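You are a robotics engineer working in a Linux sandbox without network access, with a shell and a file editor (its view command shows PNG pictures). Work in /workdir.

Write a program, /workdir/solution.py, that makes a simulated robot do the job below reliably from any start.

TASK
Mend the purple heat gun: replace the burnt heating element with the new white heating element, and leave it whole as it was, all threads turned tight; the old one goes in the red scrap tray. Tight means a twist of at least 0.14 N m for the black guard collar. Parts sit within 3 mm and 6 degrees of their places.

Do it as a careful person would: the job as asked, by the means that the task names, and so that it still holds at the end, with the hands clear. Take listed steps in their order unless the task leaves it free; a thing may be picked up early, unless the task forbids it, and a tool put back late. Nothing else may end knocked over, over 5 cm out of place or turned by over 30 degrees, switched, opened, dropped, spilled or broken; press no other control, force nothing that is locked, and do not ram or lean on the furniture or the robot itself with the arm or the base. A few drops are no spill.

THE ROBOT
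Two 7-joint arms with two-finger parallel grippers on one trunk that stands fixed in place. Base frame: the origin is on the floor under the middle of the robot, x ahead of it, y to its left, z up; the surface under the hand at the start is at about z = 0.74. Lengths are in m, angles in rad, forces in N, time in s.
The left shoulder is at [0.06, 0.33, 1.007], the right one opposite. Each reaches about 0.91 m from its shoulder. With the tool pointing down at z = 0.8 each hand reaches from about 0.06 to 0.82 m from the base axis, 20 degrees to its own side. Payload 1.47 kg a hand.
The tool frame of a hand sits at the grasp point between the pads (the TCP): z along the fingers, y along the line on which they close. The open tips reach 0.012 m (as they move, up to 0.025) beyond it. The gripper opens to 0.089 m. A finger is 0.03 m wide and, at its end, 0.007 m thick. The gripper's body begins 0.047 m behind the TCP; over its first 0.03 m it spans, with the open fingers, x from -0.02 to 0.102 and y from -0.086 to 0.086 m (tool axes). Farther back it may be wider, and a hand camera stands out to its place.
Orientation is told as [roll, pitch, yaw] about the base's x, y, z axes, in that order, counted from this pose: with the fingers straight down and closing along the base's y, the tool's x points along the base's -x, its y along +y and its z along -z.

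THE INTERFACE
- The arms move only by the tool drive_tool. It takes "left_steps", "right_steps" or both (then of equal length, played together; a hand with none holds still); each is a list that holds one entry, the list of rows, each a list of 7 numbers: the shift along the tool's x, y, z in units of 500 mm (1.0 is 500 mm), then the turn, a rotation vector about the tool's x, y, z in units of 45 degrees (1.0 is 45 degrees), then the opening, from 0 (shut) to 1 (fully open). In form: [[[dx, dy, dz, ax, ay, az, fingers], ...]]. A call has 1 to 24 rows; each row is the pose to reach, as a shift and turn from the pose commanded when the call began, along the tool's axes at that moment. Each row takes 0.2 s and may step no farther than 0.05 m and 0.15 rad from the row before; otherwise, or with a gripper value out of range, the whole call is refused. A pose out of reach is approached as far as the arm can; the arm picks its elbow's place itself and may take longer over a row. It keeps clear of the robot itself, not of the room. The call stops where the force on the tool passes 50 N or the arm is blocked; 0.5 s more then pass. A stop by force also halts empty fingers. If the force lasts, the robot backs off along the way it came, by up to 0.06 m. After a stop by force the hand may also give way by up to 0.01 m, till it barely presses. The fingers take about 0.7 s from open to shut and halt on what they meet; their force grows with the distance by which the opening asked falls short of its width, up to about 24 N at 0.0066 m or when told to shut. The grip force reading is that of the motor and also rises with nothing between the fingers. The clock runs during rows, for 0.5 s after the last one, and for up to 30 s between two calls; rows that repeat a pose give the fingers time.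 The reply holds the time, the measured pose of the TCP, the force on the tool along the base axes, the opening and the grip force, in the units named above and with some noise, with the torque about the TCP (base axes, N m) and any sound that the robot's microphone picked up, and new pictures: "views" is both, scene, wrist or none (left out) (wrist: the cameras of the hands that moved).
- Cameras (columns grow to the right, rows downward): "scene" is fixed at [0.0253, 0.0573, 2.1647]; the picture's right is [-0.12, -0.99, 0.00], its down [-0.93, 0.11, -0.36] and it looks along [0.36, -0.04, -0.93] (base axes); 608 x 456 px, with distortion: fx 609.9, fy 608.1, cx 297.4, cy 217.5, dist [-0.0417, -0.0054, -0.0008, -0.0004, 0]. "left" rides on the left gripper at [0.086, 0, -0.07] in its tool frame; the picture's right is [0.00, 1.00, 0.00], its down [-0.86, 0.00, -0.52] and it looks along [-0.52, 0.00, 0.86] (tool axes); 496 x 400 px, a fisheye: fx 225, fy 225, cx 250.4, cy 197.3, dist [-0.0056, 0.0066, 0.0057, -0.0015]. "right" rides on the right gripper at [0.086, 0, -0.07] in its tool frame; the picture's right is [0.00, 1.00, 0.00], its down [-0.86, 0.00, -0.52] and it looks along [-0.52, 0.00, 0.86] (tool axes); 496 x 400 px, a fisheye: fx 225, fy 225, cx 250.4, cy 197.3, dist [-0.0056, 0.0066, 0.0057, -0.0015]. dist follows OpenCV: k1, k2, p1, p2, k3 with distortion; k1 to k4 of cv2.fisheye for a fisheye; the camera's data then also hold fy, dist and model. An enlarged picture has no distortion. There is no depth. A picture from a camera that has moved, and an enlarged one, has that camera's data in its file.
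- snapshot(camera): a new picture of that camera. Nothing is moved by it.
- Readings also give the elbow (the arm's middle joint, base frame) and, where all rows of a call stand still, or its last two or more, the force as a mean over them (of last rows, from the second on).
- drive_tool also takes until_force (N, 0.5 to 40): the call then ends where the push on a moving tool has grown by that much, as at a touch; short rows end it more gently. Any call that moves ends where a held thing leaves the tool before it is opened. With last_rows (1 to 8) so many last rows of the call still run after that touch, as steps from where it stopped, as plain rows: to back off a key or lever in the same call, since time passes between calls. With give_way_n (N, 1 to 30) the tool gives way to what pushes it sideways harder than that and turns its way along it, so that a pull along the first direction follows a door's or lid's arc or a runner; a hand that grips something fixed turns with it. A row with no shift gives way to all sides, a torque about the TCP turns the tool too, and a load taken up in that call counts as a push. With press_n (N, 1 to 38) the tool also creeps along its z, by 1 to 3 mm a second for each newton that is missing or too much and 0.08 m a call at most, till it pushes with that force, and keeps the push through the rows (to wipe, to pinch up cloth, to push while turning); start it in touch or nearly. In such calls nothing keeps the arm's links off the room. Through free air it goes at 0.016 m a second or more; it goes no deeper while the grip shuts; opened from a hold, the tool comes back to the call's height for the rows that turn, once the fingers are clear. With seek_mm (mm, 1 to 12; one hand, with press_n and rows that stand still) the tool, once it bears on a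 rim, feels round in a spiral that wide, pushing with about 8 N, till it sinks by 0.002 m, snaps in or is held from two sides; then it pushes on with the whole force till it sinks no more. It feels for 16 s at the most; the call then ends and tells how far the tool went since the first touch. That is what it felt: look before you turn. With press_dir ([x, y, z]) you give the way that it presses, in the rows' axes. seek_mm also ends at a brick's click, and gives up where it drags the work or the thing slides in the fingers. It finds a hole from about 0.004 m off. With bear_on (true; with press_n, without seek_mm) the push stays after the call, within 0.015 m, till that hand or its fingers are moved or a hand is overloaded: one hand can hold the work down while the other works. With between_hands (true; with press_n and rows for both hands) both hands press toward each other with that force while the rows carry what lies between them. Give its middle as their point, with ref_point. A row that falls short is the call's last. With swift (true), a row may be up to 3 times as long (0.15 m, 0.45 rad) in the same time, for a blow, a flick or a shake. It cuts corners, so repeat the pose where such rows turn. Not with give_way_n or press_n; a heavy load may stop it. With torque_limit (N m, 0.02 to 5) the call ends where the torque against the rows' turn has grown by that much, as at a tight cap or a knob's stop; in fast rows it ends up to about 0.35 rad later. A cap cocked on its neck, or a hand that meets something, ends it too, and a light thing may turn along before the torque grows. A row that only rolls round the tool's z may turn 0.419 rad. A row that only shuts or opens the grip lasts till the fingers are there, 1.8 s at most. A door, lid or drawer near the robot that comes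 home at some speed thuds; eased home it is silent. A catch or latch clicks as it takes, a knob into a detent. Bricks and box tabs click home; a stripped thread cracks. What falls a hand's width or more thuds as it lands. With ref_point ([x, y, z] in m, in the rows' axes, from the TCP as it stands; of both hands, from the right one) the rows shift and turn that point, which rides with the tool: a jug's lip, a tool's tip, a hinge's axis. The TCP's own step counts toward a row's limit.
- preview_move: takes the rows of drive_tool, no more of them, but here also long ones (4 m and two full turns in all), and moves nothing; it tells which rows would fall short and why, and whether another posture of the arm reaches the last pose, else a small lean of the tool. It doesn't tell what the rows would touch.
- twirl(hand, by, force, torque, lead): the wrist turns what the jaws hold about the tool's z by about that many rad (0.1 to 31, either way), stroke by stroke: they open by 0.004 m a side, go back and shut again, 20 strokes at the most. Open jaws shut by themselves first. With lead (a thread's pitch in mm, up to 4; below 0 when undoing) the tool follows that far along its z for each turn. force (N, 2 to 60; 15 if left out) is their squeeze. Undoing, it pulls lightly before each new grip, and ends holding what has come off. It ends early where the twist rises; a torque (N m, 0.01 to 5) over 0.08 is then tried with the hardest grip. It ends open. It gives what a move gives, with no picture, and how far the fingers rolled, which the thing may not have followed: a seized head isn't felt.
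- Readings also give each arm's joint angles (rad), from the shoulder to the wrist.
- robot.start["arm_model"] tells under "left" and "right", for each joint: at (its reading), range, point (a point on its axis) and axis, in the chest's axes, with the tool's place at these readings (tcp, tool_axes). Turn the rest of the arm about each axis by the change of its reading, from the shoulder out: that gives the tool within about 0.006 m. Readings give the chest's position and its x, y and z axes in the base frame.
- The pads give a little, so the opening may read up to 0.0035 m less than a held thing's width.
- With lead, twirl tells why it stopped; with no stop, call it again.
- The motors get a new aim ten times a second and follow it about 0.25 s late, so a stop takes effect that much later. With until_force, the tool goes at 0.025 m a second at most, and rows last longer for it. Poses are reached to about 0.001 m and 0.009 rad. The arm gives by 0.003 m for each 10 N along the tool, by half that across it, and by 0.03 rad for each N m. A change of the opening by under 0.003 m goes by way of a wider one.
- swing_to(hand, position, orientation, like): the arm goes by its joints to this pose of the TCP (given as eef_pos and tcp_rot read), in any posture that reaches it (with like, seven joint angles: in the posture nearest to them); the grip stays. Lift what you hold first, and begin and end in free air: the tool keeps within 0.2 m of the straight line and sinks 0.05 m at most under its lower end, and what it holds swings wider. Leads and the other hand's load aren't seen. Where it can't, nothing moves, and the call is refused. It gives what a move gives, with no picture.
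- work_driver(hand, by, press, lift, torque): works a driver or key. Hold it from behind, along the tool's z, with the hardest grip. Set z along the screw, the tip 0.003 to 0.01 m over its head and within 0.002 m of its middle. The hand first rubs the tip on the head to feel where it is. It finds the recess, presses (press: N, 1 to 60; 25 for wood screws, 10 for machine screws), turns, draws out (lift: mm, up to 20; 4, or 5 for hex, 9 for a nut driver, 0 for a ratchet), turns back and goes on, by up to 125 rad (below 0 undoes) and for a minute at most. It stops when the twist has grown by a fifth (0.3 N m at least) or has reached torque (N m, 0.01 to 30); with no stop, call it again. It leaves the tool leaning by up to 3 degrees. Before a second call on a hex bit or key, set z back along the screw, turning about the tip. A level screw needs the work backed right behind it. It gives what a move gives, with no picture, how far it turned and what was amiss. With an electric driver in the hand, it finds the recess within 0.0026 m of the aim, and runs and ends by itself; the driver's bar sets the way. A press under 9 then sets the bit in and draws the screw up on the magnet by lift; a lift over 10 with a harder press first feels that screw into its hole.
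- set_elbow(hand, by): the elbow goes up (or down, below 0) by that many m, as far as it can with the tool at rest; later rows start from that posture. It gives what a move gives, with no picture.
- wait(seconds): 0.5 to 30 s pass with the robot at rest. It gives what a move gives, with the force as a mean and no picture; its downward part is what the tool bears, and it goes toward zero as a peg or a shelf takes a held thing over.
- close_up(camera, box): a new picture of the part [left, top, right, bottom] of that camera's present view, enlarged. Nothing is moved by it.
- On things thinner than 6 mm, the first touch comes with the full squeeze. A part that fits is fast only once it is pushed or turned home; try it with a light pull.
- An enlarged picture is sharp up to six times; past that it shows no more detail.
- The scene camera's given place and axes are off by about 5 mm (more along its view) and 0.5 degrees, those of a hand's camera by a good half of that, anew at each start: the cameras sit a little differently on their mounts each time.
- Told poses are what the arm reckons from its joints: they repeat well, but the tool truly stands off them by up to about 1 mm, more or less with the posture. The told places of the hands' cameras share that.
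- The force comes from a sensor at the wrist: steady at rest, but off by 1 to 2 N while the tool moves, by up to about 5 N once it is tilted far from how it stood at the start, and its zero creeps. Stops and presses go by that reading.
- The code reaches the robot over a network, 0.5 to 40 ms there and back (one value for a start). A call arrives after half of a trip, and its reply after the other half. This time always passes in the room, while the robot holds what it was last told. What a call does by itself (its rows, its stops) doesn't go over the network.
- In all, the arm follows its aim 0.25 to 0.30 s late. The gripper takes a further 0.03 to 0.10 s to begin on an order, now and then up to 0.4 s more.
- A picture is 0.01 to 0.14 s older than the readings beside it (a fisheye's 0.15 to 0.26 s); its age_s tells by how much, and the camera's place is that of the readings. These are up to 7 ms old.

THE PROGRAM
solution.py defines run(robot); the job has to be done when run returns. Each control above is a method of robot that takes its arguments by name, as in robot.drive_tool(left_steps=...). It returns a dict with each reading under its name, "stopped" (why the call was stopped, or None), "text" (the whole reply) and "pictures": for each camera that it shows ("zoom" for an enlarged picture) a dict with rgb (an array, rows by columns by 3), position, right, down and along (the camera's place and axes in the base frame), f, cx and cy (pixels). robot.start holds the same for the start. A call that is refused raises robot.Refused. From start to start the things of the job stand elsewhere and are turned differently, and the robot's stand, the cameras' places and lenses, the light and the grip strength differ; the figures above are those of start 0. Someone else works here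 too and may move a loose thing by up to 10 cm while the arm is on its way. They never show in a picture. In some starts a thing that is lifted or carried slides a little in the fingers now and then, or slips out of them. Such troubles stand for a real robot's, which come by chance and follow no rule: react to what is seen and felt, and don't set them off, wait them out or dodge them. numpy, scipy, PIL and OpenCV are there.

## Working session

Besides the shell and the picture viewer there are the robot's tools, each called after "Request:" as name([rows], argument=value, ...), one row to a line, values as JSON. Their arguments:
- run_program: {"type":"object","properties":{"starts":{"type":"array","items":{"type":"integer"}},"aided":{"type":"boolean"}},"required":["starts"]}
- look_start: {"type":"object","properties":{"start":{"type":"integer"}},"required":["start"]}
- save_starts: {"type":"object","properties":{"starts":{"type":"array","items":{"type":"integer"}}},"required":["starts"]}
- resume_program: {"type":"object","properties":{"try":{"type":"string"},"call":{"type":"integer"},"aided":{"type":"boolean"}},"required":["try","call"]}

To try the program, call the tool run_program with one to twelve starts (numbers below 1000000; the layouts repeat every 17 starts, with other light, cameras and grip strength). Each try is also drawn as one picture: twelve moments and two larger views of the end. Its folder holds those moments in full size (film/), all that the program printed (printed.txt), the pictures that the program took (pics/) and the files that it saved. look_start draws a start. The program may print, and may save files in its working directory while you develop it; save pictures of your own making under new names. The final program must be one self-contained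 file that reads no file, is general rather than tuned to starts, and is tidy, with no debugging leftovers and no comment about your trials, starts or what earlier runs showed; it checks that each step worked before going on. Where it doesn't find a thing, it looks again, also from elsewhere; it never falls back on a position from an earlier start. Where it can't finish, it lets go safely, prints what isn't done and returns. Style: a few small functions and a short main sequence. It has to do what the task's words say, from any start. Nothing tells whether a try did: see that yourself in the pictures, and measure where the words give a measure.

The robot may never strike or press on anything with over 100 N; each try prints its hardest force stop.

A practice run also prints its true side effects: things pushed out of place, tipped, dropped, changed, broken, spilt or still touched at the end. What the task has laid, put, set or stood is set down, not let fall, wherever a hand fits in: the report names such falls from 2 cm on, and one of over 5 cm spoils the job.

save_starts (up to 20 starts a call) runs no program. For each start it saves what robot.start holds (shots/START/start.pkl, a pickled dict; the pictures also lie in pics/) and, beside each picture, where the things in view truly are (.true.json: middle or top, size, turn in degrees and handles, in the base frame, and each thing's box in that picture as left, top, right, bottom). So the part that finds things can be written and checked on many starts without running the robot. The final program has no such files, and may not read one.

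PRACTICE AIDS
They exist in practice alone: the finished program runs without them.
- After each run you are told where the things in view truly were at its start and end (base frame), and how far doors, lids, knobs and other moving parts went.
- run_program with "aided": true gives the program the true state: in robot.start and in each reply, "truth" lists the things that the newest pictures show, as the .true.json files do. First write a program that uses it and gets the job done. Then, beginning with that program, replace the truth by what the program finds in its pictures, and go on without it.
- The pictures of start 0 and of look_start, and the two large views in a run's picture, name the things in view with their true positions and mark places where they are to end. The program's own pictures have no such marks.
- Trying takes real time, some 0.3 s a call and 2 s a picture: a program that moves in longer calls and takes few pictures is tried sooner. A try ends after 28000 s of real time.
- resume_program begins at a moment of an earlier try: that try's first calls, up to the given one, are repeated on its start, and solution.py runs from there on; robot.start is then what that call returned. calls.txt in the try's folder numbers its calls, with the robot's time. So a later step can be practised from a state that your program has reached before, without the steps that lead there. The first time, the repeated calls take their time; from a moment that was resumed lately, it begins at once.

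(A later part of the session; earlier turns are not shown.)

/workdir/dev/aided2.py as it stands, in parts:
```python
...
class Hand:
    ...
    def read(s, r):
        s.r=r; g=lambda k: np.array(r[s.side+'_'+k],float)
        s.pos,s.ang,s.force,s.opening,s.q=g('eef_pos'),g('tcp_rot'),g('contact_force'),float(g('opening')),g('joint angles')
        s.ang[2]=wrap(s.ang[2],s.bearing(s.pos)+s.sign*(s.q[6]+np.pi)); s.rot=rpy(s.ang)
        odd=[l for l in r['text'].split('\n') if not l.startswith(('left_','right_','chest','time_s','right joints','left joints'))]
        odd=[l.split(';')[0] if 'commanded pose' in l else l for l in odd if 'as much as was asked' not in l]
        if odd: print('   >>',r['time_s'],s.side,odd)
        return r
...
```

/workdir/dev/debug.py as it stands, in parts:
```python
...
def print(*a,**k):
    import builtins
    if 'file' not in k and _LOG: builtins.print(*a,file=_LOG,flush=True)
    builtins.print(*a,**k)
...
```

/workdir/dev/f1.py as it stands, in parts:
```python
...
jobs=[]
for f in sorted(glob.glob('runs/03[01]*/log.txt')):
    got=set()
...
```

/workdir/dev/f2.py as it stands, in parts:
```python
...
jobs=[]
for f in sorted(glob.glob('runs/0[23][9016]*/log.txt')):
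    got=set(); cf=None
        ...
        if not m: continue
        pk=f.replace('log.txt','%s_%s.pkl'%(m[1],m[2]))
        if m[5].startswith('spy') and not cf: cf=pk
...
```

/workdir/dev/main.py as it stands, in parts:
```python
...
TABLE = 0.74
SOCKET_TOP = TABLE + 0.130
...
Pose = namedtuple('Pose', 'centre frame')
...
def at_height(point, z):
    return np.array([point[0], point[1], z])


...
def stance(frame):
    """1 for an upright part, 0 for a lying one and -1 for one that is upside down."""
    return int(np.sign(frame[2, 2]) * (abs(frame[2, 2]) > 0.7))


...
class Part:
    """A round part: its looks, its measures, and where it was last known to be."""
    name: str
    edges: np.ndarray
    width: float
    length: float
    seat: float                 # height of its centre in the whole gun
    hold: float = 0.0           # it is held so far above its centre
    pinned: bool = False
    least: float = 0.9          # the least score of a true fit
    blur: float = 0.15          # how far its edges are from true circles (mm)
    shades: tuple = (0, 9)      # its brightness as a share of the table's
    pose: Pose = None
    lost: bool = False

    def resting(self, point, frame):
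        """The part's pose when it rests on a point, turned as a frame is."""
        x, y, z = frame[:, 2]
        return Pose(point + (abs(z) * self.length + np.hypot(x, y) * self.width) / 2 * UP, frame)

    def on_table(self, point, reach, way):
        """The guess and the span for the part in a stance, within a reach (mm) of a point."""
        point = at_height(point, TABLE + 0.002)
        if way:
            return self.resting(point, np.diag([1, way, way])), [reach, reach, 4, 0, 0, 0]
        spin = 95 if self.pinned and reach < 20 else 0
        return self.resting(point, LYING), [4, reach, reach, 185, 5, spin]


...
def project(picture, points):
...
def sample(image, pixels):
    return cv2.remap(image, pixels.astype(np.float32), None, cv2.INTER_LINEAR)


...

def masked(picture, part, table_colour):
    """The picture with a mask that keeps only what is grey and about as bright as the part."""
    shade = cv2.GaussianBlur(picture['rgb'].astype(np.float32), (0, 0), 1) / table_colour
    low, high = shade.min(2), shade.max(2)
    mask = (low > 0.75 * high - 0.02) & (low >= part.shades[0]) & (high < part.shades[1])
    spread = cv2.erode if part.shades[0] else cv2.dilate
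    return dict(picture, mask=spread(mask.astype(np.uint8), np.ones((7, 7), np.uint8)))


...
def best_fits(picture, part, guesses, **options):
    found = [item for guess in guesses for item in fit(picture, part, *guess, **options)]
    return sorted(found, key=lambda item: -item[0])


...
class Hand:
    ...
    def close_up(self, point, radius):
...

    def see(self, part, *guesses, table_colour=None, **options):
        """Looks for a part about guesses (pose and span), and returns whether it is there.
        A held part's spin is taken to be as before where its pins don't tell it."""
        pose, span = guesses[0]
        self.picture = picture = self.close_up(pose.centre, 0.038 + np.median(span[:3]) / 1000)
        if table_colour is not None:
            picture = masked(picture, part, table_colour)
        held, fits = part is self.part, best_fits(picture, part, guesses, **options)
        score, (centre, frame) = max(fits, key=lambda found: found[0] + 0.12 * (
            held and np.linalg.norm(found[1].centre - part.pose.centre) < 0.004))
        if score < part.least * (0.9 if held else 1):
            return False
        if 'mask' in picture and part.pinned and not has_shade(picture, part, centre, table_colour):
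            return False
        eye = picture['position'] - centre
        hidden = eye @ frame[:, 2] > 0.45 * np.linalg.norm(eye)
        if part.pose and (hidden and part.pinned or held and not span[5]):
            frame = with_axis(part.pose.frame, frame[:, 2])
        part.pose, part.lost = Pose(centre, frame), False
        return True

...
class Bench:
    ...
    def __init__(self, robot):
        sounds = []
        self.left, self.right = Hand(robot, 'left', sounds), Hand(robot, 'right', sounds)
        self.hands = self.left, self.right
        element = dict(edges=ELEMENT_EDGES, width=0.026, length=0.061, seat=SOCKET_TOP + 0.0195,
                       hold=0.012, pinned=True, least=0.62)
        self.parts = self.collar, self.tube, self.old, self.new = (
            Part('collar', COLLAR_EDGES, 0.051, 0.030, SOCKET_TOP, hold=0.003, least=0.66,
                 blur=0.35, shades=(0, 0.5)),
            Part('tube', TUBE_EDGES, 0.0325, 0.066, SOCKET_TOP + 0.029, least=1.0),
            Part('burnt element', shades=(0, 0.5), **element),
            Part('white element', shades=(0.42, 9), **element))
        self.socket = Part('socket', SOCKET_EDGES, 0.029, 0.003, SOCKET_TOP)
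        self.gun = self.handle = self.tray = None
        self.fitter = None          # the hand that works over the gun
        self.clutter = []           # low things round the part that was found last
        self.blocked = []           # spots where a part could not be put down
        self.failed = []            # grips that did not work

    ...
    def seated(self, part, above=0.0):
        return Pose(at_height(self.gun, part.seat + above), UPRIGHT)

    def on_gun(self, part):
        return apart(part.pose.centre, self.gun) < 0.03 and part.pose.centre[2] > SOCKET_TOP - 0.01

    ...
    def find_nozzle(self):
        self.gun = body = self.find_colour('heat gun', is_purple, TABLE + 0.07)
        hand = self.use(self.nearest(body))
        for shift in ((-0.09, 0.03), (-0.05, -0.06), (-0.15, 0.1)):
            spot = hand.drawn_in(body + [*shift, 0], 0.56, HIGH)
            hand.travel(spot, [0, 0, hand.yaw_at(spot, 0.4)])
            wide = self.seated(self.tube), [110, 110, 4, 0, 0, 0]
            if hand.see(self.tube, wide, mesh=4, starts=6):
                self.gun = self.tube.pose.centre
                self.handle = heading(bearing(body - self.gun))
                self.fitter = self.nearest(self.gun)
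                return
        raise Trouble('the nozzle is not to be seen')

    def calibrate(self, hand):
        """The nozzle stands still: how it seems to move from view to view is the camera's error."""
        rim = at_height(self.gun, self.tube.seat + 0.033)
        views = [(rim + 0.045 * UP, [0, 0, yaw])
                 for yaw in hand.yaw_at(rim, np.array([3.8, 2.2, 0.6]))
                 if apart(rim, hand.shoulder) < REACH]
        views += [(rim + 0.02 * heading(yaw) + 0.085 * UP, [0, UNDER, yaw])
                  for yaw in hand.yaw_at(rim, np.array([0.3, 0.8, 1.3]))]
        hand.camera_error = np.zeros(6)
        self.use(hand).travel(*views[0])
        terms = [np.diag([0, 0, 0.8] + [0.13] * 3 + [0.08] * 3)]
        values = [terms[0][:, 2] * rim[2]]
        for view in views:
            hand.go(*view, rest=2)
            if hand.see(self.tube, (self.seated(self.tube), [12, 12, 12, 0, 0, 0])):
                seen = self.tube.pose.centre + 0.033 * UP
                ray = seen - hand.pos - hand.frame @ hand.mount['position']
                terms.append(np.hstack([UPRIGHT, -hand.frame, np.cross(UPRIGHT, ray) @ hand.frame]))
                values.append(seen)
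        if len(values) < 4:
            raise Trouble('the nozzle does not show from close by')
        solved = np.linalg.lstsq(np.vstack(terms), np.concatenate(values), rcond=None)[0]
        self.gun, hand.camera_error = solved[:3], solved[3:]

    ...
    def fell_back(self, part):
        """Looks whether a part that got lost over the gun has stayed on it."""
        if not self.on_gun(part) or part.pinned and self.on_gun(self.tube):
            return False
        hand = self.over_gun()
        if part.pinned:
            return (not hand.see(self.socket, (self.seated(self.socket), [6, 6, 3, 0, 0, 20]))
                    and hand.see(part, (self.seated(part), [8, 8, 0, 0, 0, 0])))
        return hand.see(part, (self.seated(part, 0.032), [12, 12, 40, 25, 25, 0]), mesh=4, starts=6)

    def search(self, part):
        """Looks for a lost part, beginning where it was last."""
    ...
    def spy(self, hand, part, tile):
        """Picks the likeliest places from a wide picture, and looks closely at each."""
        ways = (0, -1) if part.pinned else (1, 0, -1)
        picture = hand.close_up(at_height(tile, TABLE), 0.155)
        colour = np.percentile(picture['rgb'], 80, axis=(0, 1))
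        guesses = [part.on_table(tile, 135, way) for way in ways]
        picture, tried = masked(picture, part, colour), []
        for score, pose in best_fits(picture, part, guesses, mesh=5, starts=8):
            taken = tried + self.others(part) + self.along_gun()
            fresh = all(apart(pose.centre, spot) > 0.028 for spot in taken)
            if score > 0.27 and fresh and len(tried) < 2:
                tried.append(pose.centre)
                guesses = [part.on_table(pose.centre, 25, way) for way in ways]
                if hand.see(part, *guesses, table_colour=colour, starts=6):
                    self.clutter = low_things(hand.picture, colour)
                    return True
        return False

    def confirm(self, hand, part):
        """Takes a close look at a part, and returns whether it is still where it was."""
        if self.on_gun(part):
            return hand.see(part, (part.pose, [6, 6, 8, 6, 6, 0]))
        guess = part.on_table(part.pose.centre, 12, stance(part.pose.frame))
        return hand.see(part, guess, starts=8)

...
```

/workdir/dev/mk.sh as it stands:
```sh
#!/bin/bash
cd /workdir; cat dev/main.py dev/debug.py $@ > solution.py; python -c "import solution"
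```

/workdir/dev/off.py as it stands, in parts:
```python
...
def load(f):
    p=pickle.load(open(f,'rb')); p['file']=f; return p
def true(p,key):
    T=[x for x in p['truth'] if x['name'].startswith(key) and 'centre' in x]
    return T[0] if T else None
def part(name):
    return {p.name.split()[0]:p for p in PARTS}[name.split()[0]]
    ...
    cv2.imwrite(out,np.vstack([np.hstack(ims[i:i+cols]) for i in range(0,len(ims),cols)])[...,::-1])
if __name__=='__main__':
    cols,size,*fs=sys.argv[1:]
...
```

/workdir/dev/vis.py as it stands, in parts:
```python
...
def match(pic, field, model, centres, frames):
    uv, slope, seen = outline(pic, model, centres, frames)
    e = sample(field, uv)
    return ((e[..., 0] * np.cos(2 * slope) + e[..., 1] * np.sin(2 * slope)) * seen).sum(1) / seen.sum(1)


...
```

```bash
cd /workdir; cat > dev/f3.py <<'P'
from off import *
import re, dataclasses
from multiprocessing import Pool
def job(a):
    f,kind,cf,old=a; p=load(f); p.pop('mask',None); pt=dataclasses.replace(part('tube'),shades=(0,0.8))
    colour=np.percentile(load(cf)['rgb'],80,axis=(0,1))
    g=[(Pose(*a),b) for a,b in p['guesses']]
    s,pose=best_fits(masked(p,pt,colour),pt,g,starts=6)[0]
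    spots = pose.centre + np.mgrid[-5:6, -5:6, :1][..., 0].transpose(1, 2, 0) / 1000
    sh=np.median(sample(p['rgb'], project(p, spots)) / colour,axis=(0,1))
    return kind,float(round(s,2)),old,f[5:-4],sh.round(2).tolist()
jobs=[]
for f in sorted(glob.glob('runs/0[23][9016]*/log.txt')):
    if f<'runs/026': continue
    for l in open(f):
        m=re.match(r'(\d+) t\d+ . (tube) +([\d.]+) (\[.*?\]) .*\| \d+s (spy.*)',l)
        if not m: continue
        pk=f.replace('log.txt','%s_%s.pkl'%(m[1],m[2]))
        if load(pk)['kw'].get('mesh'): cf=pk; continue
        e=re.search(r'err \[(.*?)\] tilt (\d+)',l)
        good=bool(e and np.linalg.norm(np.array(e[1].split(),float))<12)
        if good or float(m[3])>0.8: jobs.append((pk,good,cf,float(m[3])))
if __name__=='__main__':
    with Pool(2) as P:
        for r in sorted(P.map(job,jobs)): print(r)
P
python dev/f3.py
```

```text
(False, 0.72, 0.89, '031_start65/042_tube', [0.97, 0.98, 0.97])
(False, 0.76, 0.94, '031_start65/030_tube', [1.03, 1.03, 1.02])
(False, 0.8, 0.81, '031_start65/049_tube', [0.22, 0.21, 0.22])
(False, 0.83, 0.83, '031_start65/021_tube', [0.35, 0.26, 0.48])
(False, 0.83, 0.83, '031_start65/025_tube', [0.61, 0.43, 0.31])
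(False, 0.83, 0.85, '031_start65/024_tube', [0.65, 0.47, 0.3])
(False, 0.87, 0.88, '029_start8/031_tube', [0.36, 0.28, 0.47])
(False, 0.89, 0.89, '029_start8/024_tube', [0.36, 0.36, 0.37])
(False, 0.89, 0.89, '031_start65/036_tube', [0.45, 0.34, 0.24])
(False, 0.89, 0.9, '029_start8/025_tube', [0.45, 0.34, 0.22])
(False, 0.91, 0.91, '031_start65/031_tube', [0.89, 0.7, 0.47])
(False, 0.91, 0.91, '031_start65/033_tube', [0.81, 0.65, 0.44])
(False, 0.91, 0.92, '031_start65/048_tube', [0.21, 0.2, 0.2])
(False, 1.02, 1.02, '031_start65/057_tube', [0.87, 0.69, 0.47])
(False, 1.08, 0.86, '029_start8/030_tube', [1.07, 1.07, 1.06])
(True, 1.37, 1.37, '030_start54/040_tube', [0.37, 0.34, 0.34])
(True, 1.41, 1.41, '031_start67/038_tube', [0.61, 0.59, 0.56])
(True, 1.47, 1.47, '030_start51/037_tube', [0.02, 0.01, 0.02])
(True, 1.48, 1.48, '031_start72/046_tube', [0.65, 0.63, 0.59])
(True, 1.49, 1.49, '031_start63/043_tube', [0.02, 0.02, 0.01])
(True, 1.6, 1.6, '029_start8/033_tube', [0.88, 0.85, 0.83])
(True, 1.61, 1.61, '026_start15/024_tube', [0.07, 0.07, 0.07])
```

```bash
cd /workdir; python - <<'P'
s=open('dev/main.py').read()
def rep(a,b):
    global s
    assert s.count(a)==1,(s.count(a),a)
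    s=s.replace(a,b)
rep('''    least: float = 0.9          # the least score of a true fit
''','''    least: float = 0.9          # the least score of a true fit
    margin: float = 0.0         # and how much more it takes to tell it from others on the table
''')
rep('''def masked(picture, part, table_colour):''','''def background(picture):
    """The table's colour in a wide picture."""
    return np.percentile(picture['rgb'], 80, axis=(0, 1))


def masked(picture, part, table_colour):''')
rep("def see(self, part, *guesses, table_colour=None, **options):","def see(self, part, *guesses, table_colour=None, margin=0.0, **options):")
rep("if score < part.least * (0.9 if held else 1):","if score < part.least * (0.9 if held else 1) + margin:")
rep("SOCKET_TOP + 0.029, least=1.0),","SOCKET_TOP + 0.029, least=1.0, margin=0.2),")
rep("wide = self.seated(self.tube), [110, 110, 4, 0, 0, 0]","wide = self.seated(self.tube), [110, 110, 9, 0, 0, 0]")
rep('''        """Looks whether a part that got lost over the gun has stayed on it."""
        if not self.on_gun(part) or part.pinned and self.on_gun(self.tube):
            return False
''','''        """Looks whether a part that got lost high up has come to rest on the gun."""
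        if part.pose.centre[2] < SOCKET_TOP - 0.01 or part.pinned and self.on_gun(self.tube):
            return False
''')
rep('''        return hand.see(part, (self.seated(part, 0.032), [12, 12, 40, 25, 25, 0]), mesh=4, starts=6)
''','''        colour = background(hand.close_up(at_height(self.gun, TABLE), 0.155))
        return hand.see(part, (self.seated(part, 0.032), [12, 12, 34, 10, 10, 0]),
                        table_colour=colour, mesh=4, starts=6)
''')
rep("colour = np.percentile(picture['rgb'], 80, axis=(0, 1))\n        guesses","colour = background(picture)\n        guesses")
rep("if hand.see(part, *guesses, table_colour=colour, starts=6):","if hand.see(part, *guesses, table_colour=colour, margin=part.margin, starts=6):")
rep("guess = part.on_table(part.pose.centre, 12, stance(part.pose.frame))","guess = part.on_table(part.pose.centre, 16, stance(part.pose.frame))")
open('dev/main.py','w').write(s)
P
awk 'length>100' dev/main.py; cp dev/main.py dev/main_v9.py; cat > dev/f4.py <<'P'
from off import *
import re
from multiprocessing import Pool
def job(a):
    f,old=a; p=load(f); pt=part('tube'); g=Pose(*p['guesses'][0][0]); t=time.process_time()
    s,pose=best_fits(p,pt,[(g,[110,110,9,0,0,0])],mesh=4,starts=6)[0]
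    return float(round(s,2)),old,f[5:-4],((pose.centre-true(p,'steel')['centre'])*1000).round(1).tolist(),round(time.process_time()-t,1)
jobs=[]
for f in sorted(glob.glob('runs/03[01]*/log.txt')):
    for l in open(f):
        m=re.match(r'(\d+) t\d+ . (tube) +([\d.]+) (\[.*?\]) .*\| \d+s (find_n.*)',l)
        if m: jobs.append((f.replace('log.txt','%s_%s.pkl'%(m[1],m[2])),float(m[3])))
if __name__=='__main__':
    with Pool(2) as P:
        for r in sorted(P.map(job,jobs)): print(r)
P
python dev/f4.py
```

```text
(1.2, 1.02, '031_start60/001_tube', [1.5, -1.4, -9.0], 0.9)
(1.22, 1.14, '030_start54/001_tube', [2.1, -0.6, -9.0], 0.9)
(1.27, 1.26, '030_start44/001_tube', [2.6, -0.5, -3.0], 0.9)
(1.3, 1.18, '031_start62/001_tube', [8.2, 0.6, -9.0], 0.9)
(1.31, 1.22, '031_start72/001_tube', [9.5, 8.8, -9.0], 0.9)
(1.32, 1.32, '031_start70/001_tube', [3.1, 2.0, 0.3], 0.9)
(1.33, 1.28, '030_start46/001_tube', [10.2, -0.9, -8.9], 0.8)
(1.34, 1.26, '030_start49/001_tube', [5.1, 1.4, -9.0], 0.9)
(1.36, 1.36, '031_start67/001_tube', [5.7, -0.7, -1.9], 0.8)
(1.39, 1.3, '031_start66/001_tube', [11.1, 3.2, -9.0], 0.9)
(1.39, 1.39, '031_start61/001_tube', [1.6, 0.9, -0.5], 0.9)
(1.4, 1.35, '030_start57/001_tube', [7.3, -1.7, -8.3], 0.9)
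(1.4, 1.39, '031_start73/001_tube', [1.0, 1.0, -6.6], 0.9)
(1.41, 1.37, '031_start63/001_tube', [6.6, 2.5, -8.3], 0.9)
(1.41, 1.37, '031_start65/001_tube', [3.8, -1.1, -7.5], 0.9)
(1.42, 1.4, '031_start64/001_tube', [7.1, 0.2, -7.7], 0.9)
(1.43, 1.43, '030_start51/001_tube', [5.8, -2.1, 0.9], 0.9)
(1.45, 1.45, '031_start69/001_tube', [-0.7, 1.0, -2.3], 0.9)
```

```bash
cd /workdir; python - <<'P'
import re,glob,numpy as np
out=[]
for f in sorted(glob.glob('runs/0[23][9016]*/log.txt')):
    if f<'runs/026': continue
    d=[np.array(re.search(r' d\[(.*?)\]',l)[1].split(),float) for l in open(f) if re.match(r'\d+ t.*calibrate',l)]
    if d: out.append((np.abs(d).max(0).tolist(),f[5:-8]))
for o in sorted(out,key=lambda o:-max(o[0]))[:10]: print(o)
P
```

```text
([11.4, 3.3, 2.8], '031_start67')
([9.7, 11.3, 4.0], '031_start72')
([9.7, 5.8, 3.5], '031_start66')
([9.6, 4.8, 2.2], '031_start64')
([9.5, 5.1, 5.4], '030_start46')
([9.3, 6.7, 5.8], '031_start70')
([8.6, 4.6, 9.1], '031_start60')
([8.7, 5.8, 7.4], '030_start51')
([7.8, 2.7, 3.9], '026_start10')
([7.6, 5.5, 3.2], '026_start15')
```

```bash
cd /workdir; sed -i 's/(self.seated(self.tube), \[12, 12, 12, 0, 0, 0\])/(self.seated(self.tube), [20, 20, 15, 0, 0, 0])/' dev/main.py; grep -n "20, 20, 15" dev/main.py; cp dev/main.py dev/main_v9.py; dev/mk.sh
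```

```text
726:            if hand.see(self.tube, (self.seated(self.tube), [20, 20, 15, 0, 0, 0])):
```

Request:
run_program(starts=[65,74,75,76,77,78], aided=true)

```text
start 65: the program ran to its end; ended at 615 s after 273 calls; force stops 0; side effects: none; picture: runs/032_start65/film.png
truly, at the start (base frame, m): steel nozzle tube middle [0.595, 0.12, 0.899], turned -90.0 degrees; white heating element middle [0.423, 0.183, 0.753], turned -102.0 degrees; black guard collar middle [0.595, 0.12, 0.87], turned -90.0 degrees; burnt heating element middle [0.595, 0.12, 0.89], turned -90.0 degrees; red scrap tray top [0.585, -0.175, 0.744], turned -90.0 degrees; purple heat gun middle [0.595, 0.064, 0.81], turned -90.0 degrees; red scrap tray middle [0.585, -0.175, 0.757], turned -90.0 degrees
truly, at the end (base frame, m): steel nozzle tube middle [0.595, 0.119, 0.899], turned -72.0 degrees; white heating element middle [0.595, 0.119, 0.89], turned 90.0 degrees; black guard collar middle [0.595, 0.119, 0.87], turned 83.0 degrees; burnt heating element middle [0.589, -0.173, 0.757], turned 179.0 degrees; red scrap tray top [0.585, -0.175, 0.744], turned -90.0 degrees; spares block middle [0.585, 0.33, 0.749], turned -90.0 degrees

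start 74: the program ran to its end; ended at 651 s after 284 calls; force stops 0; side effects: none; picture: runs/032_start74/film.png
truly, at the start (base frame, m): steel nozzle tube middle [0.545, -0.03, 0.899], turned -90.0 degrees; white heating element middle [0.552, 0.113, 0.753], turned 106.0 degrees; black guard collar middle [0.545, -0.03, 0.87], turned -90.0 degrees; burnt heating element middle [0.545, -0.03, 0.89], turned -90.0 degrees; red scrap tray top [0.535, -0.325, 0.744], turned -90.0 degrees; purple heat gun middle [0.545, -0.086, 0.81], turned -90.0 degrees; spares block middle [0.535, 0.18, 0.749], turned -90.0 degrees; red scrap tray middle [0.535, -0.325, 0.757], turned -90.0 degrees
truly, at the end (base frame, m): steel nozzle tube middle [0.546, -0.03, 0.899], turned -113.0 degrees; white heating element middle [0.546, -0.03, 0.89], turned 90.0 degrees; black guard collar middle [0.546, -0.03, 0.87], turned -127.0 degrees; burnt heating element middle [0.539, -0.319, 0.757], turned 180.0 degrees; red scrap tray top [0.535, -0.325, 0.744], turned -90.0 degrees; red scrap tray middle [0.535, -0.325, 0.757], turned -90.0 degrees
TROUBLE ('something is in the way of the left hand',) lower<grasp<close_in<pick<lay_out call 59
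Trouble: something is in the way of the left hand

start 75: the program ran to its end; ended at 641 s after 282 calls; force stops 0; side effects: none; picture: runs/032_start75/film.png
truly, at the start (base frame, m): steel nozzle tube middle [0.595, -0.03, 0.899], turned -90.0 degrees; white heating element middle [0.671, 0.193, 0.753], turned 47.0 degrees; black guard collar middle [0.595, -0.03, 0.87], turned -90.0 degrees; burnt heating element middle [0.595, -0.03, 0.89], turned -90.0 degrees; red scrap tray top [0.585, -0.325, 0.744], turned -90.0 degrees; purple heat gun middle [0.595, -0.086, 0.81], turned -90.0 degrees
truly, at the end (base frame, m): steel nozzle tube middle [0.595, -0.031, 0.899], turned -105.0 degrees; white heating element middle [0.596, -0.031, 0.89], turned 91.0 degrees; black guard collar middle [0.596, -0.031, 0.87], turned -119.0 degrees; burnt heating element middle [0.589, -0.319, 0.757], turned -180.0 degrees; red scrap tray top [0.585, -0.325, 0.744], turned -90.0 degrees

start 76: the program ran to its end; ended at 872 s after 376 calls; force stops 0; side effects: none; picture: runs/032_start76/film.png
truly, at the start (base frame, m): steel nozzle tube middle [0.595, 0.02, 0.899], turned -90.0 degrees; white heating element middle [0.449, 0.008, 0.753], turned 141.0 degrees; black guard collar middle [0.595, 0.02, 0.87], turned -90.0 degrees; burnt heating element middle [0.595, 0.02, 0.89], turned -90.0 degrees; red scrap tray top [0.585, -0.275, 0.744], turned -90.0 degrees; red scrap tray middle [0.585, -0.275, 0.757], turned -90.0 degrees; purple heat gun middle [0.595, -0.037, 0.81], turned -90.0 degrees
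truly, at the end (base frame, m): steel nozzle tube middle [0.595, 0.019, 0.899], turned 166.0 degrees; white heating element middle [0.595, 0.019, 0.89], turned 90.0 degrees; black guard collar middle [0.595, 0.019, 0.87], turned 76.0 degrees; burnt heating element middle [0.587, -0.273, 0.757], turned -180.0 degrees; red scrap tray top [0.585, -0.275, 0.744], turned -90.0 degrees
TROUBLE ('the tube slipped out of the fingers',) lose<drive<travel<set_down<put_aside<take_off call 120
Trouble: the tube slipped out of the fingers
TROUBLE ('the left hand was stopped: stopped in row 1 (left hand): the held thing left the tool; the commanded pose is now the measured one',) drive<travel<over_gun<fell_back<search<recover call 121
Trouble: the left hand was stopped: stopped in row 1 (left hand): the held thing left the tool; the commanded pose is now the measured one

start 77: the program ran to its end; ended at 636 s after 286 calls; force stops 0; side effects: none; picture: runs/032_start77/film.png
truly, at the start (base frame, m): steel nozzle tube middle [0.495, 0.07, 0.899], turned -90.0 degrees; white heating element middle [0.517, 0.187, 0.753], turned -107.0 degrees; black guard collar middle [0.495, 0.07, 0.87], turned -90.0 degrees; burnt heating element middle [0.495, 0.07, 0.89], turned -90.0 degrees; red scrap tray top [0.485, -0.225, 0.744], turned -90.0 degrees; purple heat gun middle [0.495, 0.013, 0.81], turned -90.0 degrees; spares block middle [0.485, 0.28, 0.749], turned -90.0 degrees; heat gun leaflet middle [0.674, 0.233, 0.873], turned -92.0 degrees; red scrap tray middle [0.485, -0.225, 0.757], turned -90.0 degrees
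truly, at the end (base frame, m): steel nozzle tube middle [0.494, 0.069, 0.899], turned -66.0 degrees; white heating element middle [0.494, 0.069, 0.89], turned -90.0 degrees; black guard collar middle [0.494, 0.069, 0.87], turned 92.0 degrees; burnt heating element middle [0.486, -0.217, 0.757], turned -180.0 degrees; red scrap tray top [0.485, -0.225, 0.744], turned -90.0 degrees; spares block middle [0.485, 0.28, 0.749], turned -90.0 degrees; red scrap tray middle [0.485, -0.225, 0.757], turned -90.0 degrees

start 78: the program ran to its end; ended at 855 s after 422 calls; force stops 0; side effects: none; picture: runs/032_start78/film.png
truly, at the start (base frame, m): steel nozzle tube middle [0.595, 0.07, 0.899], turned -90.0 degrees; white heating element middle [0.392, 0.207, 0.753], turned -27.0 degrees; black guard collar middle [0.595, 0.07, 0.87], turned -90.0 degrees; burnt heating element middle [0.595, 0.07, 0.89], turned -90.0 degrees; red scrap tray top [0.585, -0.225, 0.744], turned -90.0 degrees; spares block middle [0.585, 0.28, 0.749], turned -90.0 degrees; purple heat gun middle [0.595, 0.013, 0.81], turned -90.0 degrees; red scrap tray middle [0.585, -0.225, 0.757], turned -90.0 degrees
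truly, at the end (base frame, m): steel nozzle tube middle [0.594, 0.069, 0.899], turned -74.0 degrees; white heating element middle [0.595, 0.069, 0.89], turned 90.0 degrees; black guard collar middle [0.595, 0.069, 0.87], turned 80.0 degrees; burnt heating element middle [0.586, -0.219, 0.757], turned -179.0 degrees; red scrap tray top [0.585, -0.225, 0.744], turned -90.0 degrees
TROUBLE ('the white element has not snapped home',) plug_in call 305
Trouble: the white element has not snapped home
```

```bash
cd /workdir; awk '/step 5/,/step 6/' runs/032_start78/log.txt | cut -c1-200; echo; awk '/step 1/,/step 2/' runs/032_start74/log.txt | cut -c1-200; echo; awk '/step 3/,/step 4/' runs/032_start76/log.txt | cut -c1-200
```

```text
== step 5 plug in the white element call 172 t 374.4
   travel r [ 0.426 -0.116  0.818] [ 0.    0.96 -1.57] 11s [ 0.3  0.2 -0.2  2.5  1.4  1.  -2.6] close_in<pick<fetch<plug_in
026 t386 r white  1.29 [0.4276, -0.0923, 0.7532] d[ 1.9 -2.1 -1.8] [89.5 -0.3 -9.5] err [ 0.6 -2.3  0.2] tilt 90 yaw 0.0 | 3s confirm<close_in<pick<fetch<plug_in
   grasp r white element [0.4274, -0.1182, 0.768] [ 0.01  0.96 -1.58] open 0.0255 load -0.3 room 0.0200 clutter 672
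027 t398 r white  0.78 [0.4269, -0.0918, 0.7819] d[-0.4  0.3 13.1] [  0.2   1.3 170.3] err [-0.1 -1.8 -0.1] tilt 90 yaw 0.0 | 2s measure_hold<plug_in
028 t398 r white  0.91 [0.4269, -0.0919, 0.7823] d[-0.  -0.1  0.4] [ 0.1  0.6 -2.1] err [-0.1 -1.9  0.3] tilt 90 yaw 0.0 | 1s measure_hold<plug_in
   travel r [0.61  0.073 0.97 ] [ 0.   -0.61  0.21] 14s [ 0.7  0.4  0.   1.7 -0.5  0.5 -2.3] plug_in
029 t412 r socket 1.65 [0.5933, 0.0681, 0.871] d[-1.9 -2.   1. ] [-0.   0.   0.2]  | 0s plug_in
030 t412 r white  0.95 [0.6273, 0.0753, 0.9414] d[ 3.5 -0.2 11.4] [ 0.6 -5.6 -0. ] err [ 1.3 -1.7 -0.6] tilt 7 yaw 91.0 | 3s measure_hold<plug_in
031 t412 r white  1.16 [0.6265, 0.0752, 0.9419] d[-0.2  0.1  0.4] [0. 1. 1.] err [ 0.5 -1.8 -0.1] tilt 7 yaw 91.0 | 1s measure_hold<plug_in
   aim [0.5788, 0.0666, 0.9199] [-0.007 -0.507  0.196]
032 t418 r white  0.95 [0.5963, 0.0698, 0.9222] d[ 0.9  0.1 13.5] [ -0.2   1.  169. ] err [ 0.3 -2.2  0.2] tilt 6 yaw 91.0 | 2s measure_hold<insert<plug_in
033 t418 r white  1.05 [0.5961, 0.0699, 0.9222] d[-0.2  0.  -0.1] [0.  0.3 6.3] err [ 0.1 -2.1  0.2] tilt 6 yaw 91.0 | 1s measure_hold<insert<plug_in
   aim [0.5777, 0.068, 0.9203] [-0.002 -0.52   0.084]
   touch True r [0.5776, 0.0683, 0.9304] open 0.0255 sink<insert<plug_in
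   touch True r [0.577, 0.0689, 0.9303] open 0.0255 sink<insert<plug_in
   touch True r [0.5771, 0.0672, 0.9308] open 0.0255 sink<insert<plug_in
   touch True r [0.5775, 0.0686, 0.9304] open 0.0255 sink<insert<plug_in
   touch True r [0.5768, 0.068, 0.9302] open 0.0255 sink<insert<plug_in
   touch True r [0.5787, 0.0682, 0.9295] open 0.0255 sink<insert<plug_in
   touch True r [0.5773, 0.069, 0.9304] open 0.0255 sink<insert<plug_in
   touch True r [0.5776, 0.0666, 0.9303] open 0.0255 sink<insert<plug_in
034 t514 r white  1.00 [0.5951, 0.0679, 0.9137] d[ 0.6  0.2 13.2] [  0.    1.7 175.4] err [ 1.1 -1.1 -0.3] tilt 1 yaw 83.0 | 2s measure_hold<insert<plug_in
035 t514 r white  1.20 [0.5943, 0.0678, 0.9141] d[-0.8 -0.1  0.4] [ -0.    1.6 -10.9] err [ 0.3 -1.2  0.1] tilt 1 yaw 83.0 | 1s measure_hold<insert<plug_in
   aim [0.5782, 0.0648, 0.9207] [-0.    -0.521  0.274]
   touch True r [0.5778, 0.065, 0.9302] open 0.0255 sink<insert<plug_in
   touch True r [0.5779, 0.0657, 0.9304] open 0.0255 sink<insert<plug_in
   touch True r [0.5792, 0.0657, 0.929] open 0.0255 sink<insert<plug_in
   touch True r [0.5786, 0.0638, 0.9301] open 0.0255 sink<insert<plug_in
   touch True r [0.5789, 0.0654, 0.9278] open 0.0255 sink<insert<plug_in
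   touch True r [0.5784, 0.0653, 0.924] open 0.0255 sink<insert<plug_in
   touch False r [0.5797, 0.0652, 0.9223] open 0.0255 plug_in
TROUBLE ('the white element has not snapped home',) plug_in call 305
Trouble: the white element has not snapped home
   travel r [ 0.426 -0.12   0.833] [ 0.    1.05 -1.57] 20s [ 0.6  0.2 -0.5  2.5  1.4  1.2 -2.6] set_down<put_aside<free_hands<recover
036 t594 r white  0.76 [0.4255, -0.0907, 0.8157] d[ 1.2 -1.1 11.7] [  0.5  -1.4 164.5] err [ 0.5 -0.7 -1.3] tilt 87 yaw -1.0 | 2s measure_hold<set_down<put_aside<free_hands<recover
037 t594 r white  0.92 [0.4256, -0.0911, 0.8165] d[ 0.  -0.4  0.8] [-0.1  0.9  4.3] err [ 0.6 -1.1 -0.5] tilt 87 yaw -1.0 | 1s measure_hold<set_down<put_aside<free_hands<recover
   touch True r [0.4254, -0.1197, 0.7685] open 0.0255 set_down<put_aside<free_hands<recover
== step 5 plug in the white element call 321 t 611.7
   travel r [ 0.426 -0.116  0.818] [ 0.    0.96 -1.58] 8s [ 0.6  0.2 -0.5  2.5  1.5  1.1 -2.6] close_in<pick<fetch<plug_in
038 t621 r white  1.28 [0.4251, -0.0906, 0.7539] d[-0.6 -0.3 -1.1] [89.6 -0.4 -8.7] err [ 0.1 -1.6  0.9] tilt 90 yaw 0.0 | 3s confirm<close_in<pick<fetch<plug_in
   grasp r white element [0.425, -0.1166, 0.768] [-0.01  0.96 -1.59] open 0.0255 load -0.5 room 0.0200 clutter 672
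039 t633 r white  0.79 [0.4251, -0.0905, 0.7818] d[-0.1  0.4 12.6] [  0.3   1.3 171.6] err [ 0.1 -1.5 -0.2] tilt 90 yaw 0.0 | 2s measure_hold<plug_in
040 t633 r white  0.90 [0.4251, -0.0907, 0.782] d[-0.  -0.2  0.2] [-0.   0.7 -2.3] err [ 0.1 -1.7 -0. ] tilt 90 yaw 0.0 | 1s measure_hold<plug_in
   travel r [0.61  0.073 0.97 ] [ 0.   -0.61  0.19] 15s [ 0.9  0.4 -0.3  1.7 -0.4  0.5 -2.4] plug_in
041 t648 r socket 1.64 [0.5938, 0.0675, 0.8711] d[-1.3 -2.5  1.1] [-0.   0.  -0.5]  | 1s plug_in
042 t648 r white  1.01 [0.6242, 0.0746, 0.9428] d[-0.3 -0.9 12.8] [ -0.   -0.2 169.3] err [ 0.2 -1.4 -0.2] tilt 0 yaw 89.0 | 2s measure_hold<plug_in
043 t648 r white  1.16 [0.6241, 0.0748, 0.9429] d[-0.1  0.2  0. ] [-0.1  0.1 -0.6] err [ 0.1 -1.2  0.9] tilt 0 yaw 89.0 | 1s measure_hold<plug_in
   aim [0.5789, 0.0656, 0.9179] [-0.003 -0.626  0.192]
044 t654 r white  0.90 [0.5937, 0.0676, 0.92] d[ 0.  -0.  13.8] [ -0.2   0.2 168.6] err [-0.3 -1.4 -0. ] tilt 0 yaw 89.0 | 3s measure_hold<insert<plug_in
045 t654 r white  1.02 [0.5937, 0.0678, 0.92] d[-0.   0.2  0. ] [0.1 0.1 0.9] err [-0.3 -1.2 -0. ] tilt 0 yaw 89.0 | 1s measure_hold<insert<plug_in
   aim [0.5788, 0.0656, 0.9181] [ 0.002 -0.628  0.174]
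   >> 663.1 right ['heard: snap'] drive<touch<sink<insert<plug_in
   touch True r [0.58, 0.0656, 0.9174] open 0.0255 sink<insert<plug_in
   touch True r [0.5805, 0.0656, 0.9173] open 0.0255 plug_in
== step 6 put the tube back call 352 t 671.6

== step 1 lay out the white element call 48 t 67.6
   travel l [0.425 0.071 1.025] [ 0.    0.   -0.02] 34s [ 0.3 -0.1  0.3  2.   0.   1.3 -2.6] search<lay_out
014 t75 l white  0.45 [0.5529, 0.1131, 0.751] d[127.8  42.1  -4. ] [-164.6   -1.1    0. ] err [ 0.9  0.1 -2. ] tilt 90 yaw 106.0 | 3s spy<search<lay_out
015 t75 l white  1.13 [0.5506, 0.1123, 0.755] d[-2.3 -0.8 -0. ] [-164.1   -0.5    0. ] err [-1.4 -0.7  2. ] tilt 90 yaw 106.0 | 3s spy<search<lay_out
   travel l [0.556 0.114 0.822] [0.   0.   0.28] 10s [ 0.2  0.4  0.2  1.9 -0.1  0.8 -2.4] close_in<pick<lay_out
016 t93 l white  1.42 [0.5515, 0.1129, 0.7542] d[ 0.9  0.6 -0.8] [-163.9   -0.3    0.4] err [-0.5 -0.1  1.2] tilt 90 yaw 106.0 | 3s confirm<close_in<pick<lay_out
TROUBLE ('something is in the way of the left hand',) lower<grasp<close_in<pick<lay_out call 59
   grasp l white element [0.5566, 0.1144, 0.7712] [0.01 0.   0.29] open 0.0368 load -1.0 room 0.0034 clutter 868
Trouble: something is in the way of the left hand
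   travel l [0.551 0.113 1.025] [0.   0.   0.18] 1s [ 0.2  0.2  0.3  1.6 -0.1  1.3 -2.5] search<recover
017 t105 l white  0.67 [0.5527, 0.1113, 0.751] d[ 1.2 -1.6 -4. ] [-165.5   -0.3    0. ] err [ 0.7 -1.7 -2. ] tilt 90 yaw 106.0 | 3s spy<search<recover
018 t105 l white  0.97 [0.5521, 0.1121, 0.7534] d[-0.6  0.8 -1.6] [-164.8   -0.5    0. ] err [ 0.1 -0.9  0.4] tilt 90 yaw 106.0 | 3s spy<search<recover
== step 1 lay out the white element call 65 t 105.4
   travel l [0.544 0.11  0.82 ] [0.   0.   0.27] 9s [ 0.2  0.4  0.3  2.  -0.1  0.8 -2.4] close_in<pick<lay_out
019 t122 l white  1.42 [0.5513, 0.1126, 0.7545] d[-0.7  0.5 -0.5] [-164.    -0.3    0.4] err [-0.7 -0.4  1.5] tilt 90 yaw 106.0 | 3s confirm<close_in<pick<lay_out
   grasp l white element [0.5437, 0.1104, 0.7715] [ 0.   -0.    0.28] open 0.026 load -0.5 room 0.0062 clutter 633
   travel l [ 0.375 -0.082  0.836] [-0.   -0.01 -1.57] 21s [ 0.9  0.3  0.   2.  -0.   0.8  2.5] set_down<put_aside<lay_out
020 t150 l white  1.12 [0.3749, -0.0913, 0.8169] d[-0.1 -0.5 13.2] [-0.3 -0.3  0. ] err [-0.1  0.7 -0.1] tilt 90 yaw 0.0 | 2s measure_hold<set_down<put_aside<lay_out
021 t150 l white  1.16 [0.3749, -0.0911, 0.8173] d[0.  0.2 0.5] [-0.2 -0.1 -0.8] err [-0.1  0.9  0.3] tilt 90 yaw 0.0 | 1s measure_hold<set_down<put_aside<lay_out
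   touch True l [0.3747, -0.0814, 0.7723] open 0.026 set_down<put_aside<lay_out
== step 2 unscrew the collar call 88 t 168.7

== step 3 take off the tube call 109 t 250.9
   travel l [0.595 0.02  0.966] [0.   0.   0.07] 5s [ 0.5  0.5 -0.   1.3  0.   1.3 -2.6] close_in<pick<take_off
022 t257 l tube 1.69 [0.5941, 0.0197, 0.8993] d[-0.9 -0.2  0.3] [-0.2  0.5  0. ] err [ 0.1 -0.3  0.3] tilt 0 yaw -90.0 | 1s confirm<close_in<pick<take_off
   grasp l tube [0.5941, 0.0197, 0.9163] [-0.    0.    0.07] open 0.0329 load 0.2 room -0.0214 clutter 0
   >> 270.0 left ['heard: thud', 'stopped in row 6 (left hand): the held thing left the tool'] drive<travel<set_down<put_aside<take_off
TROUBLE ('the tube slipped out of the fingers',) lose<drive<travel<set_down<put_aside<take_off call 120
   travel l [0.425 0.06  0.856] [ 0.   -0.01  0.2 ] 6s [ 0.6 -0.1  0.   2.  -0.   1.2 -2.3] set_down<put_aside<take_off
Trouble: the tube slipped out of the fingers
   >> 270.7 left ['stopped in row 1 (left hand): the held thing left the tool'] drive<travel<over_gun<fell_back<search<recover
TROUBLE ('the left hand was stopped: stopped in row 1 (left hand): the held thing left the tool; the commanded pose is now the measured one',) drive<travel<over_gun<fell_back<search<recover call 121
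   travel l [0.595 0.02  1.012] [0.   0.   0.07] 1s [ 0.6 -0.1  0.   2.  -0.   1.2 -2.3] over_gun<fell_back<search<recover
Trouble: the left hand was stopped: stopped in row 1 (left hand): the held thing left the tool; the commanded pose is now the measured one
   travel l [0.595 0.02  1.012] [0.   0.   0.07] 2s [ 0.5  0.5  0.   1.2 -0.   1.4 -2.5] over_gun<fell_back<search<recover
023 t272 l tube 0.28 [0.5878, 0.0214, 0.898] d[ -7.2   1.5 -33. ] [ 8.4 -4.5  0. ] err [ 187.8 -114.6  139. ] tilt 94 yaw -177.0 | 1s fell_back<search<recover
   travel l [0.425 0.06  1.025] [ 0.    0.   -0.04] 3s [ 0.6 -0.1  0.1  2.   0.   1.3 -2.6] search<recover
024 t275 l tube 0.75 [0.3656, 0.1143, 0.7573] d[-59.1  54.5 -17.7] [174.3  89.    5.7] err [-34.4 -21.7  -1.7] tilt 94 yaw -177.0 | 4s spy<search<recover
025 t275 l tube 0.86 [0.368, 0.1077, 0.7558] d[  2.4  -6.6 -19.2] [ -5.7 -89.   -5.7] err [-32.  -28.3  -3.2] tilt 94 yaw -177.0 | 3s spy<search<recover
026 t275 l tube 0.49 [0.3189, 0.0468, 0.7543] d[ 15.3  19.  -20.7] [95.  -0.5 90. ] err [-81.1 -89.2  -4.7] tilt 94 yaw -177.0 | 3s spy<search<recover
   travel l [0.435 0.12  1.025] [0.   0.   0.09] 11s [ 0.5 -0.2  0.   2.   0.   1.3 -2.5] search<recover
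027 t286 l tube 0.89 [0.3688, 0.1059, 0.755] d[-66.2 -14.1 -20. ] [ -0.  -87.2  -0. ] err [-31.2 -30.1  -4. ] tilt 94 yaw -177.0 | 4s spy<search<recover
028 t286 l tube 0.84 [0.3686, 0.0946, 0.7544] d[ -0.1 -11.3 -20.6] [  1.5 -87.3   1.5] err [-31.4 -41.4  -4.6] tilt 94 yaw -177.0 | 3s spy<search<recover
029 t286 l tube 1.09 [0.3995, 0.1353, 0.7583] d[  0.5   0.4 -16.7] [-92.9 -21.7 -91.1] err [-0.5 -0.7 -0.7] tilt 94 yaw -177.0 | 3s spy<search<recover
   travel l [0.635 0.127 1.025] [0.   0.   0.26] 12s [ 0.4  0.5 -0.1  1.2  0.1  1.4 -2.6] search<recover
030 t299 l tube 0.97 [0.717, 0.1304, 0.7551] d[ 62.   10.4 -19.9] [88.   1.5 90.1] err [317.   -5.6  -3.9] tilt 94 yaw -177.0 | 4s spy<search<recover
031 t299 l tube 0.82 [0.7149, 0.1398, 0.7544] d[ -2.    9.4 -20.6] [88.2  3.8 90.1] err [314.9   3.8  -4.6] tilt 94 yaw -177.0 | 3s spy<search<recover
032 t299 l tube 0.84 [0.7423, 0.166, 0.76] d[-18.2  16.6 -15. ] [90.4  7.  89.9] err [342.3  30.    1. ] tilt 94 yaw -177.0 | 3s spy<search<recover
   travel l [0.435 0.36  1.025] [0.   0.   0.68] 12s [ 0.2 -0.4 -0.3  2.2 -0.1  1.3 -2.5] search<recover
033 t311 l tube 0.80 [0.3043, 0.248, 0.7597] d[-130.6 -112.   -15.3] [179.7  85.    0.3] err [-95.7 112.    0.7] tilt 94 yaw -177.0 | 4s spy<search<recover
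034 t311 l tube 0.79 [0.3041, 0.2455, 0.7583] d[ -0.3  -2.5 -16.7] [-178.8   85.1   -1.2] err [-95.9 109.5  -0.7] tilt 94 yaw -177.0 | 3s spy<search<recover
035 t311 l tube 0.75 [0.3041, 0.2922, 0.7588] d[ -0.1  -1.2 -16.2] [179.4  85.1   0.6] err [-95.9 156.2  -0.2] tilt 94 yaw -177.0 | 3s spy<search<recover
   travel l [0.655 0.36  1.025] [0.   0.   0.65] 12s [ 0.2  0.4 -0.3  1.3  0.1  1.4 -2.6] search<recover
036 t323 l tube 1.00 [0.7248, 0.3435, 0.7618] d[ 69.8 -16.5 -13.2] [ 74.9 -80.3  75.1] err [324.8 207.5   2.8] tilt 94 yaw -177.0 | 4s spy<search<recover
037 t323 l tube 0.89 [0.7209, 0.3309, 0.7603] d[ -3.9 -12.6 -14.7] [-86.5 -11.3 -89.3] err [320.9 194.9   1.3] tilt 94 yaw -177.0 | 3s spy<search<recover
038 t323 l tube 0.75 [0.7133, 0.2905, 0.7622] d[  1.   -0.4 -12.8] [89.3 -2.5 90. ] err [313.3 154.5   3.2] tilt 94 yaw -177.0 | 3s spy<search<recover
   travel r [ 0.435 -0.12   1.025] [ 0.    0.   -0.09] 193s [ 0.2 -0.2  0.3  2.   0.   1.3 -2.6] search<recover
039 t339 r tube 0.87 [0.3041, -0.0117, 0.7599] d[-130.9  108.3  -15.1] [-172.2   87.4   -7.8] err [ -95.9 -147.7    0.9] tilt 94 yaw -177.0 | 4s spy<search<recover
040 t339 r tube 0.88 [0.3036, 0.0069, 0.7554] d[ -0.5  18.7 -19.6] [173.4  87.4   6.6] err [ -96.4 -129.1   -3.6] tilt 94 yaw -177.0 | 3s spy<search<recover
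041 t339 r tube 0.81 [0.3696, -0.0339, 0.7547] d[ -0.5 -18.5 -20.3] [ -1.  -87.7  -1. ] err [ -30.4 -169.9   -4.3] tilt 94 yaw -177.0 | 3s spy<search<recover
   travel r [ 0.635 -0.127  1.025] [ 0.    0.   -0.26] 12s [ 0.2  0.5  0.2  1.2 -0.1  1.4 -2.5] search<recover
042 t350 r tube 0.85 [0.6135, -0.1605, 0.759] d[-41.5 -40.5 -16. ] [85.   0.4 90. ] err [ 213.5 -296.5   -0. ] tilt 94 yaw -177.0 | 4s spy<search<recover
043 t350 r tube 0.84 [0.6059, -0.163, 0.7546] d[ -7.6  -2.5 -20.4] [-94.6  -0.6 -90. ] err [ 205.9 -299.    -4.4] tilt 94 yaw -177.0 | 3s spy<search<recover
044 t350 r tube 0.76 [0.6086, -0.0967, 0.7556] d[  0.8  16.3 -19.4] [85.3  0.5 90. ] err [ 208.6 -232.7   -3.4] tilt 94 yaw -177.0 | 3s spy<search<recover
   travel r [ 0.435 -0.36   1.025] [ 0.    0.   -0.68] 13s [-0.1 -0.3 -0.   2.2  0.   1.3 -2.5] search<recover
045 t363 r tube 0.90 [0.3041, -0.3593, 0.7588] d[-130.8    0.7  -16.2] [-174.8   85.1   -5.2] err [ -95.9 -495.3   -0.2] tilt 94 yaw -177.0 | 4s spy<search<recover
046 t363 r tube 0.67 [0.3041, -0.3596, 0.7575] d[ -0.   -0.3 -17.5] [179.   85.1   1. ] err [ -95.9 -495.6   -1.5] tilt 94 yaw -177.0 | 3s spy<search<recover
047 t363 r tube 0.75 [0.3043, -0.3016, 0.7585] d[ -0.    0.2 -16.5] [179.2  85.    0.8] err [ -95.7 -437.6   -0.5] tilt 94 yaw -177.0 | 3s spy<search<recover
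   travel r [ 0.655 -0.36   1.025] [ 0.    0.   -0.65] 12s [-0.   0.4  0.   1.3 -0.   1.4 -2.5] search<recover
048 t375 r tube 0.69 [0.6293, -0.3174, 0.7616] d[-25.7  42.6 -13.4] [85.   0.8 90.1] err [ 229.3 -453.4    2.6] tilt 94 yaw -177.0 | 4s spy<search<recover
049 t375 r tube 0.67 [0.6244, -0.3185, 0.7579] d[ -4.9  -1.1 -17.1] [85.   0.9 90.1] err [ 224.4 -454.5   -1.1] tilt 94 yaw -177.0 | 3s spy<search<recover
050 t375 r tube 0.53 [0.8098, -0.3926, 0.7622] d[ 23.7   5.9 -12.8] [-84.8 -17.2 -88.4] err [ 409.8 -528.6    3.2] tilt 94 yaw -177.0 | 3s spy<search<recover
   travel l [0.425 0.06  1.025] [0.   0.   1.96] 57s [-0.2 -0.1  0.8  2.   0.1  1.3 -0.6] search<recover
051 t393 l tube 1.30 [0.4007, 0.1373, 0.7543] d[-24.   77.5 -20.7] [87.2 21.  91. ] err [ 0.7  1.3 -4.7] tilt 94 yaw -177.0 | 4s spy<search<recover
052 t393 l tube 1.24 [0.4005, 0.1359, 0.7572] d[ -0.2  -1.4 -17.8] [-93.9 -21.5 -91.4] err [ 0.5 -0.1 -1.8] tilt 94 yaw -177.0 | 3s spy<search<recover
== step 3 take off the tube call 167 t 392.9
== step 4 put the burnt element in the tray call 167 t 392.9
```

```bash
cd /workdir; R=runs/032_start76; python dev/off.py 4 420 $R/024_tube.pkl $R/025_tube.pkl $R/027_tube.pkl $R/029_tube.pkl $R/030_tube.pkl $R/036_tube.pkl $R/051_tube.pkl $R/052_tube.pkl
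```

```text
(no output)
```

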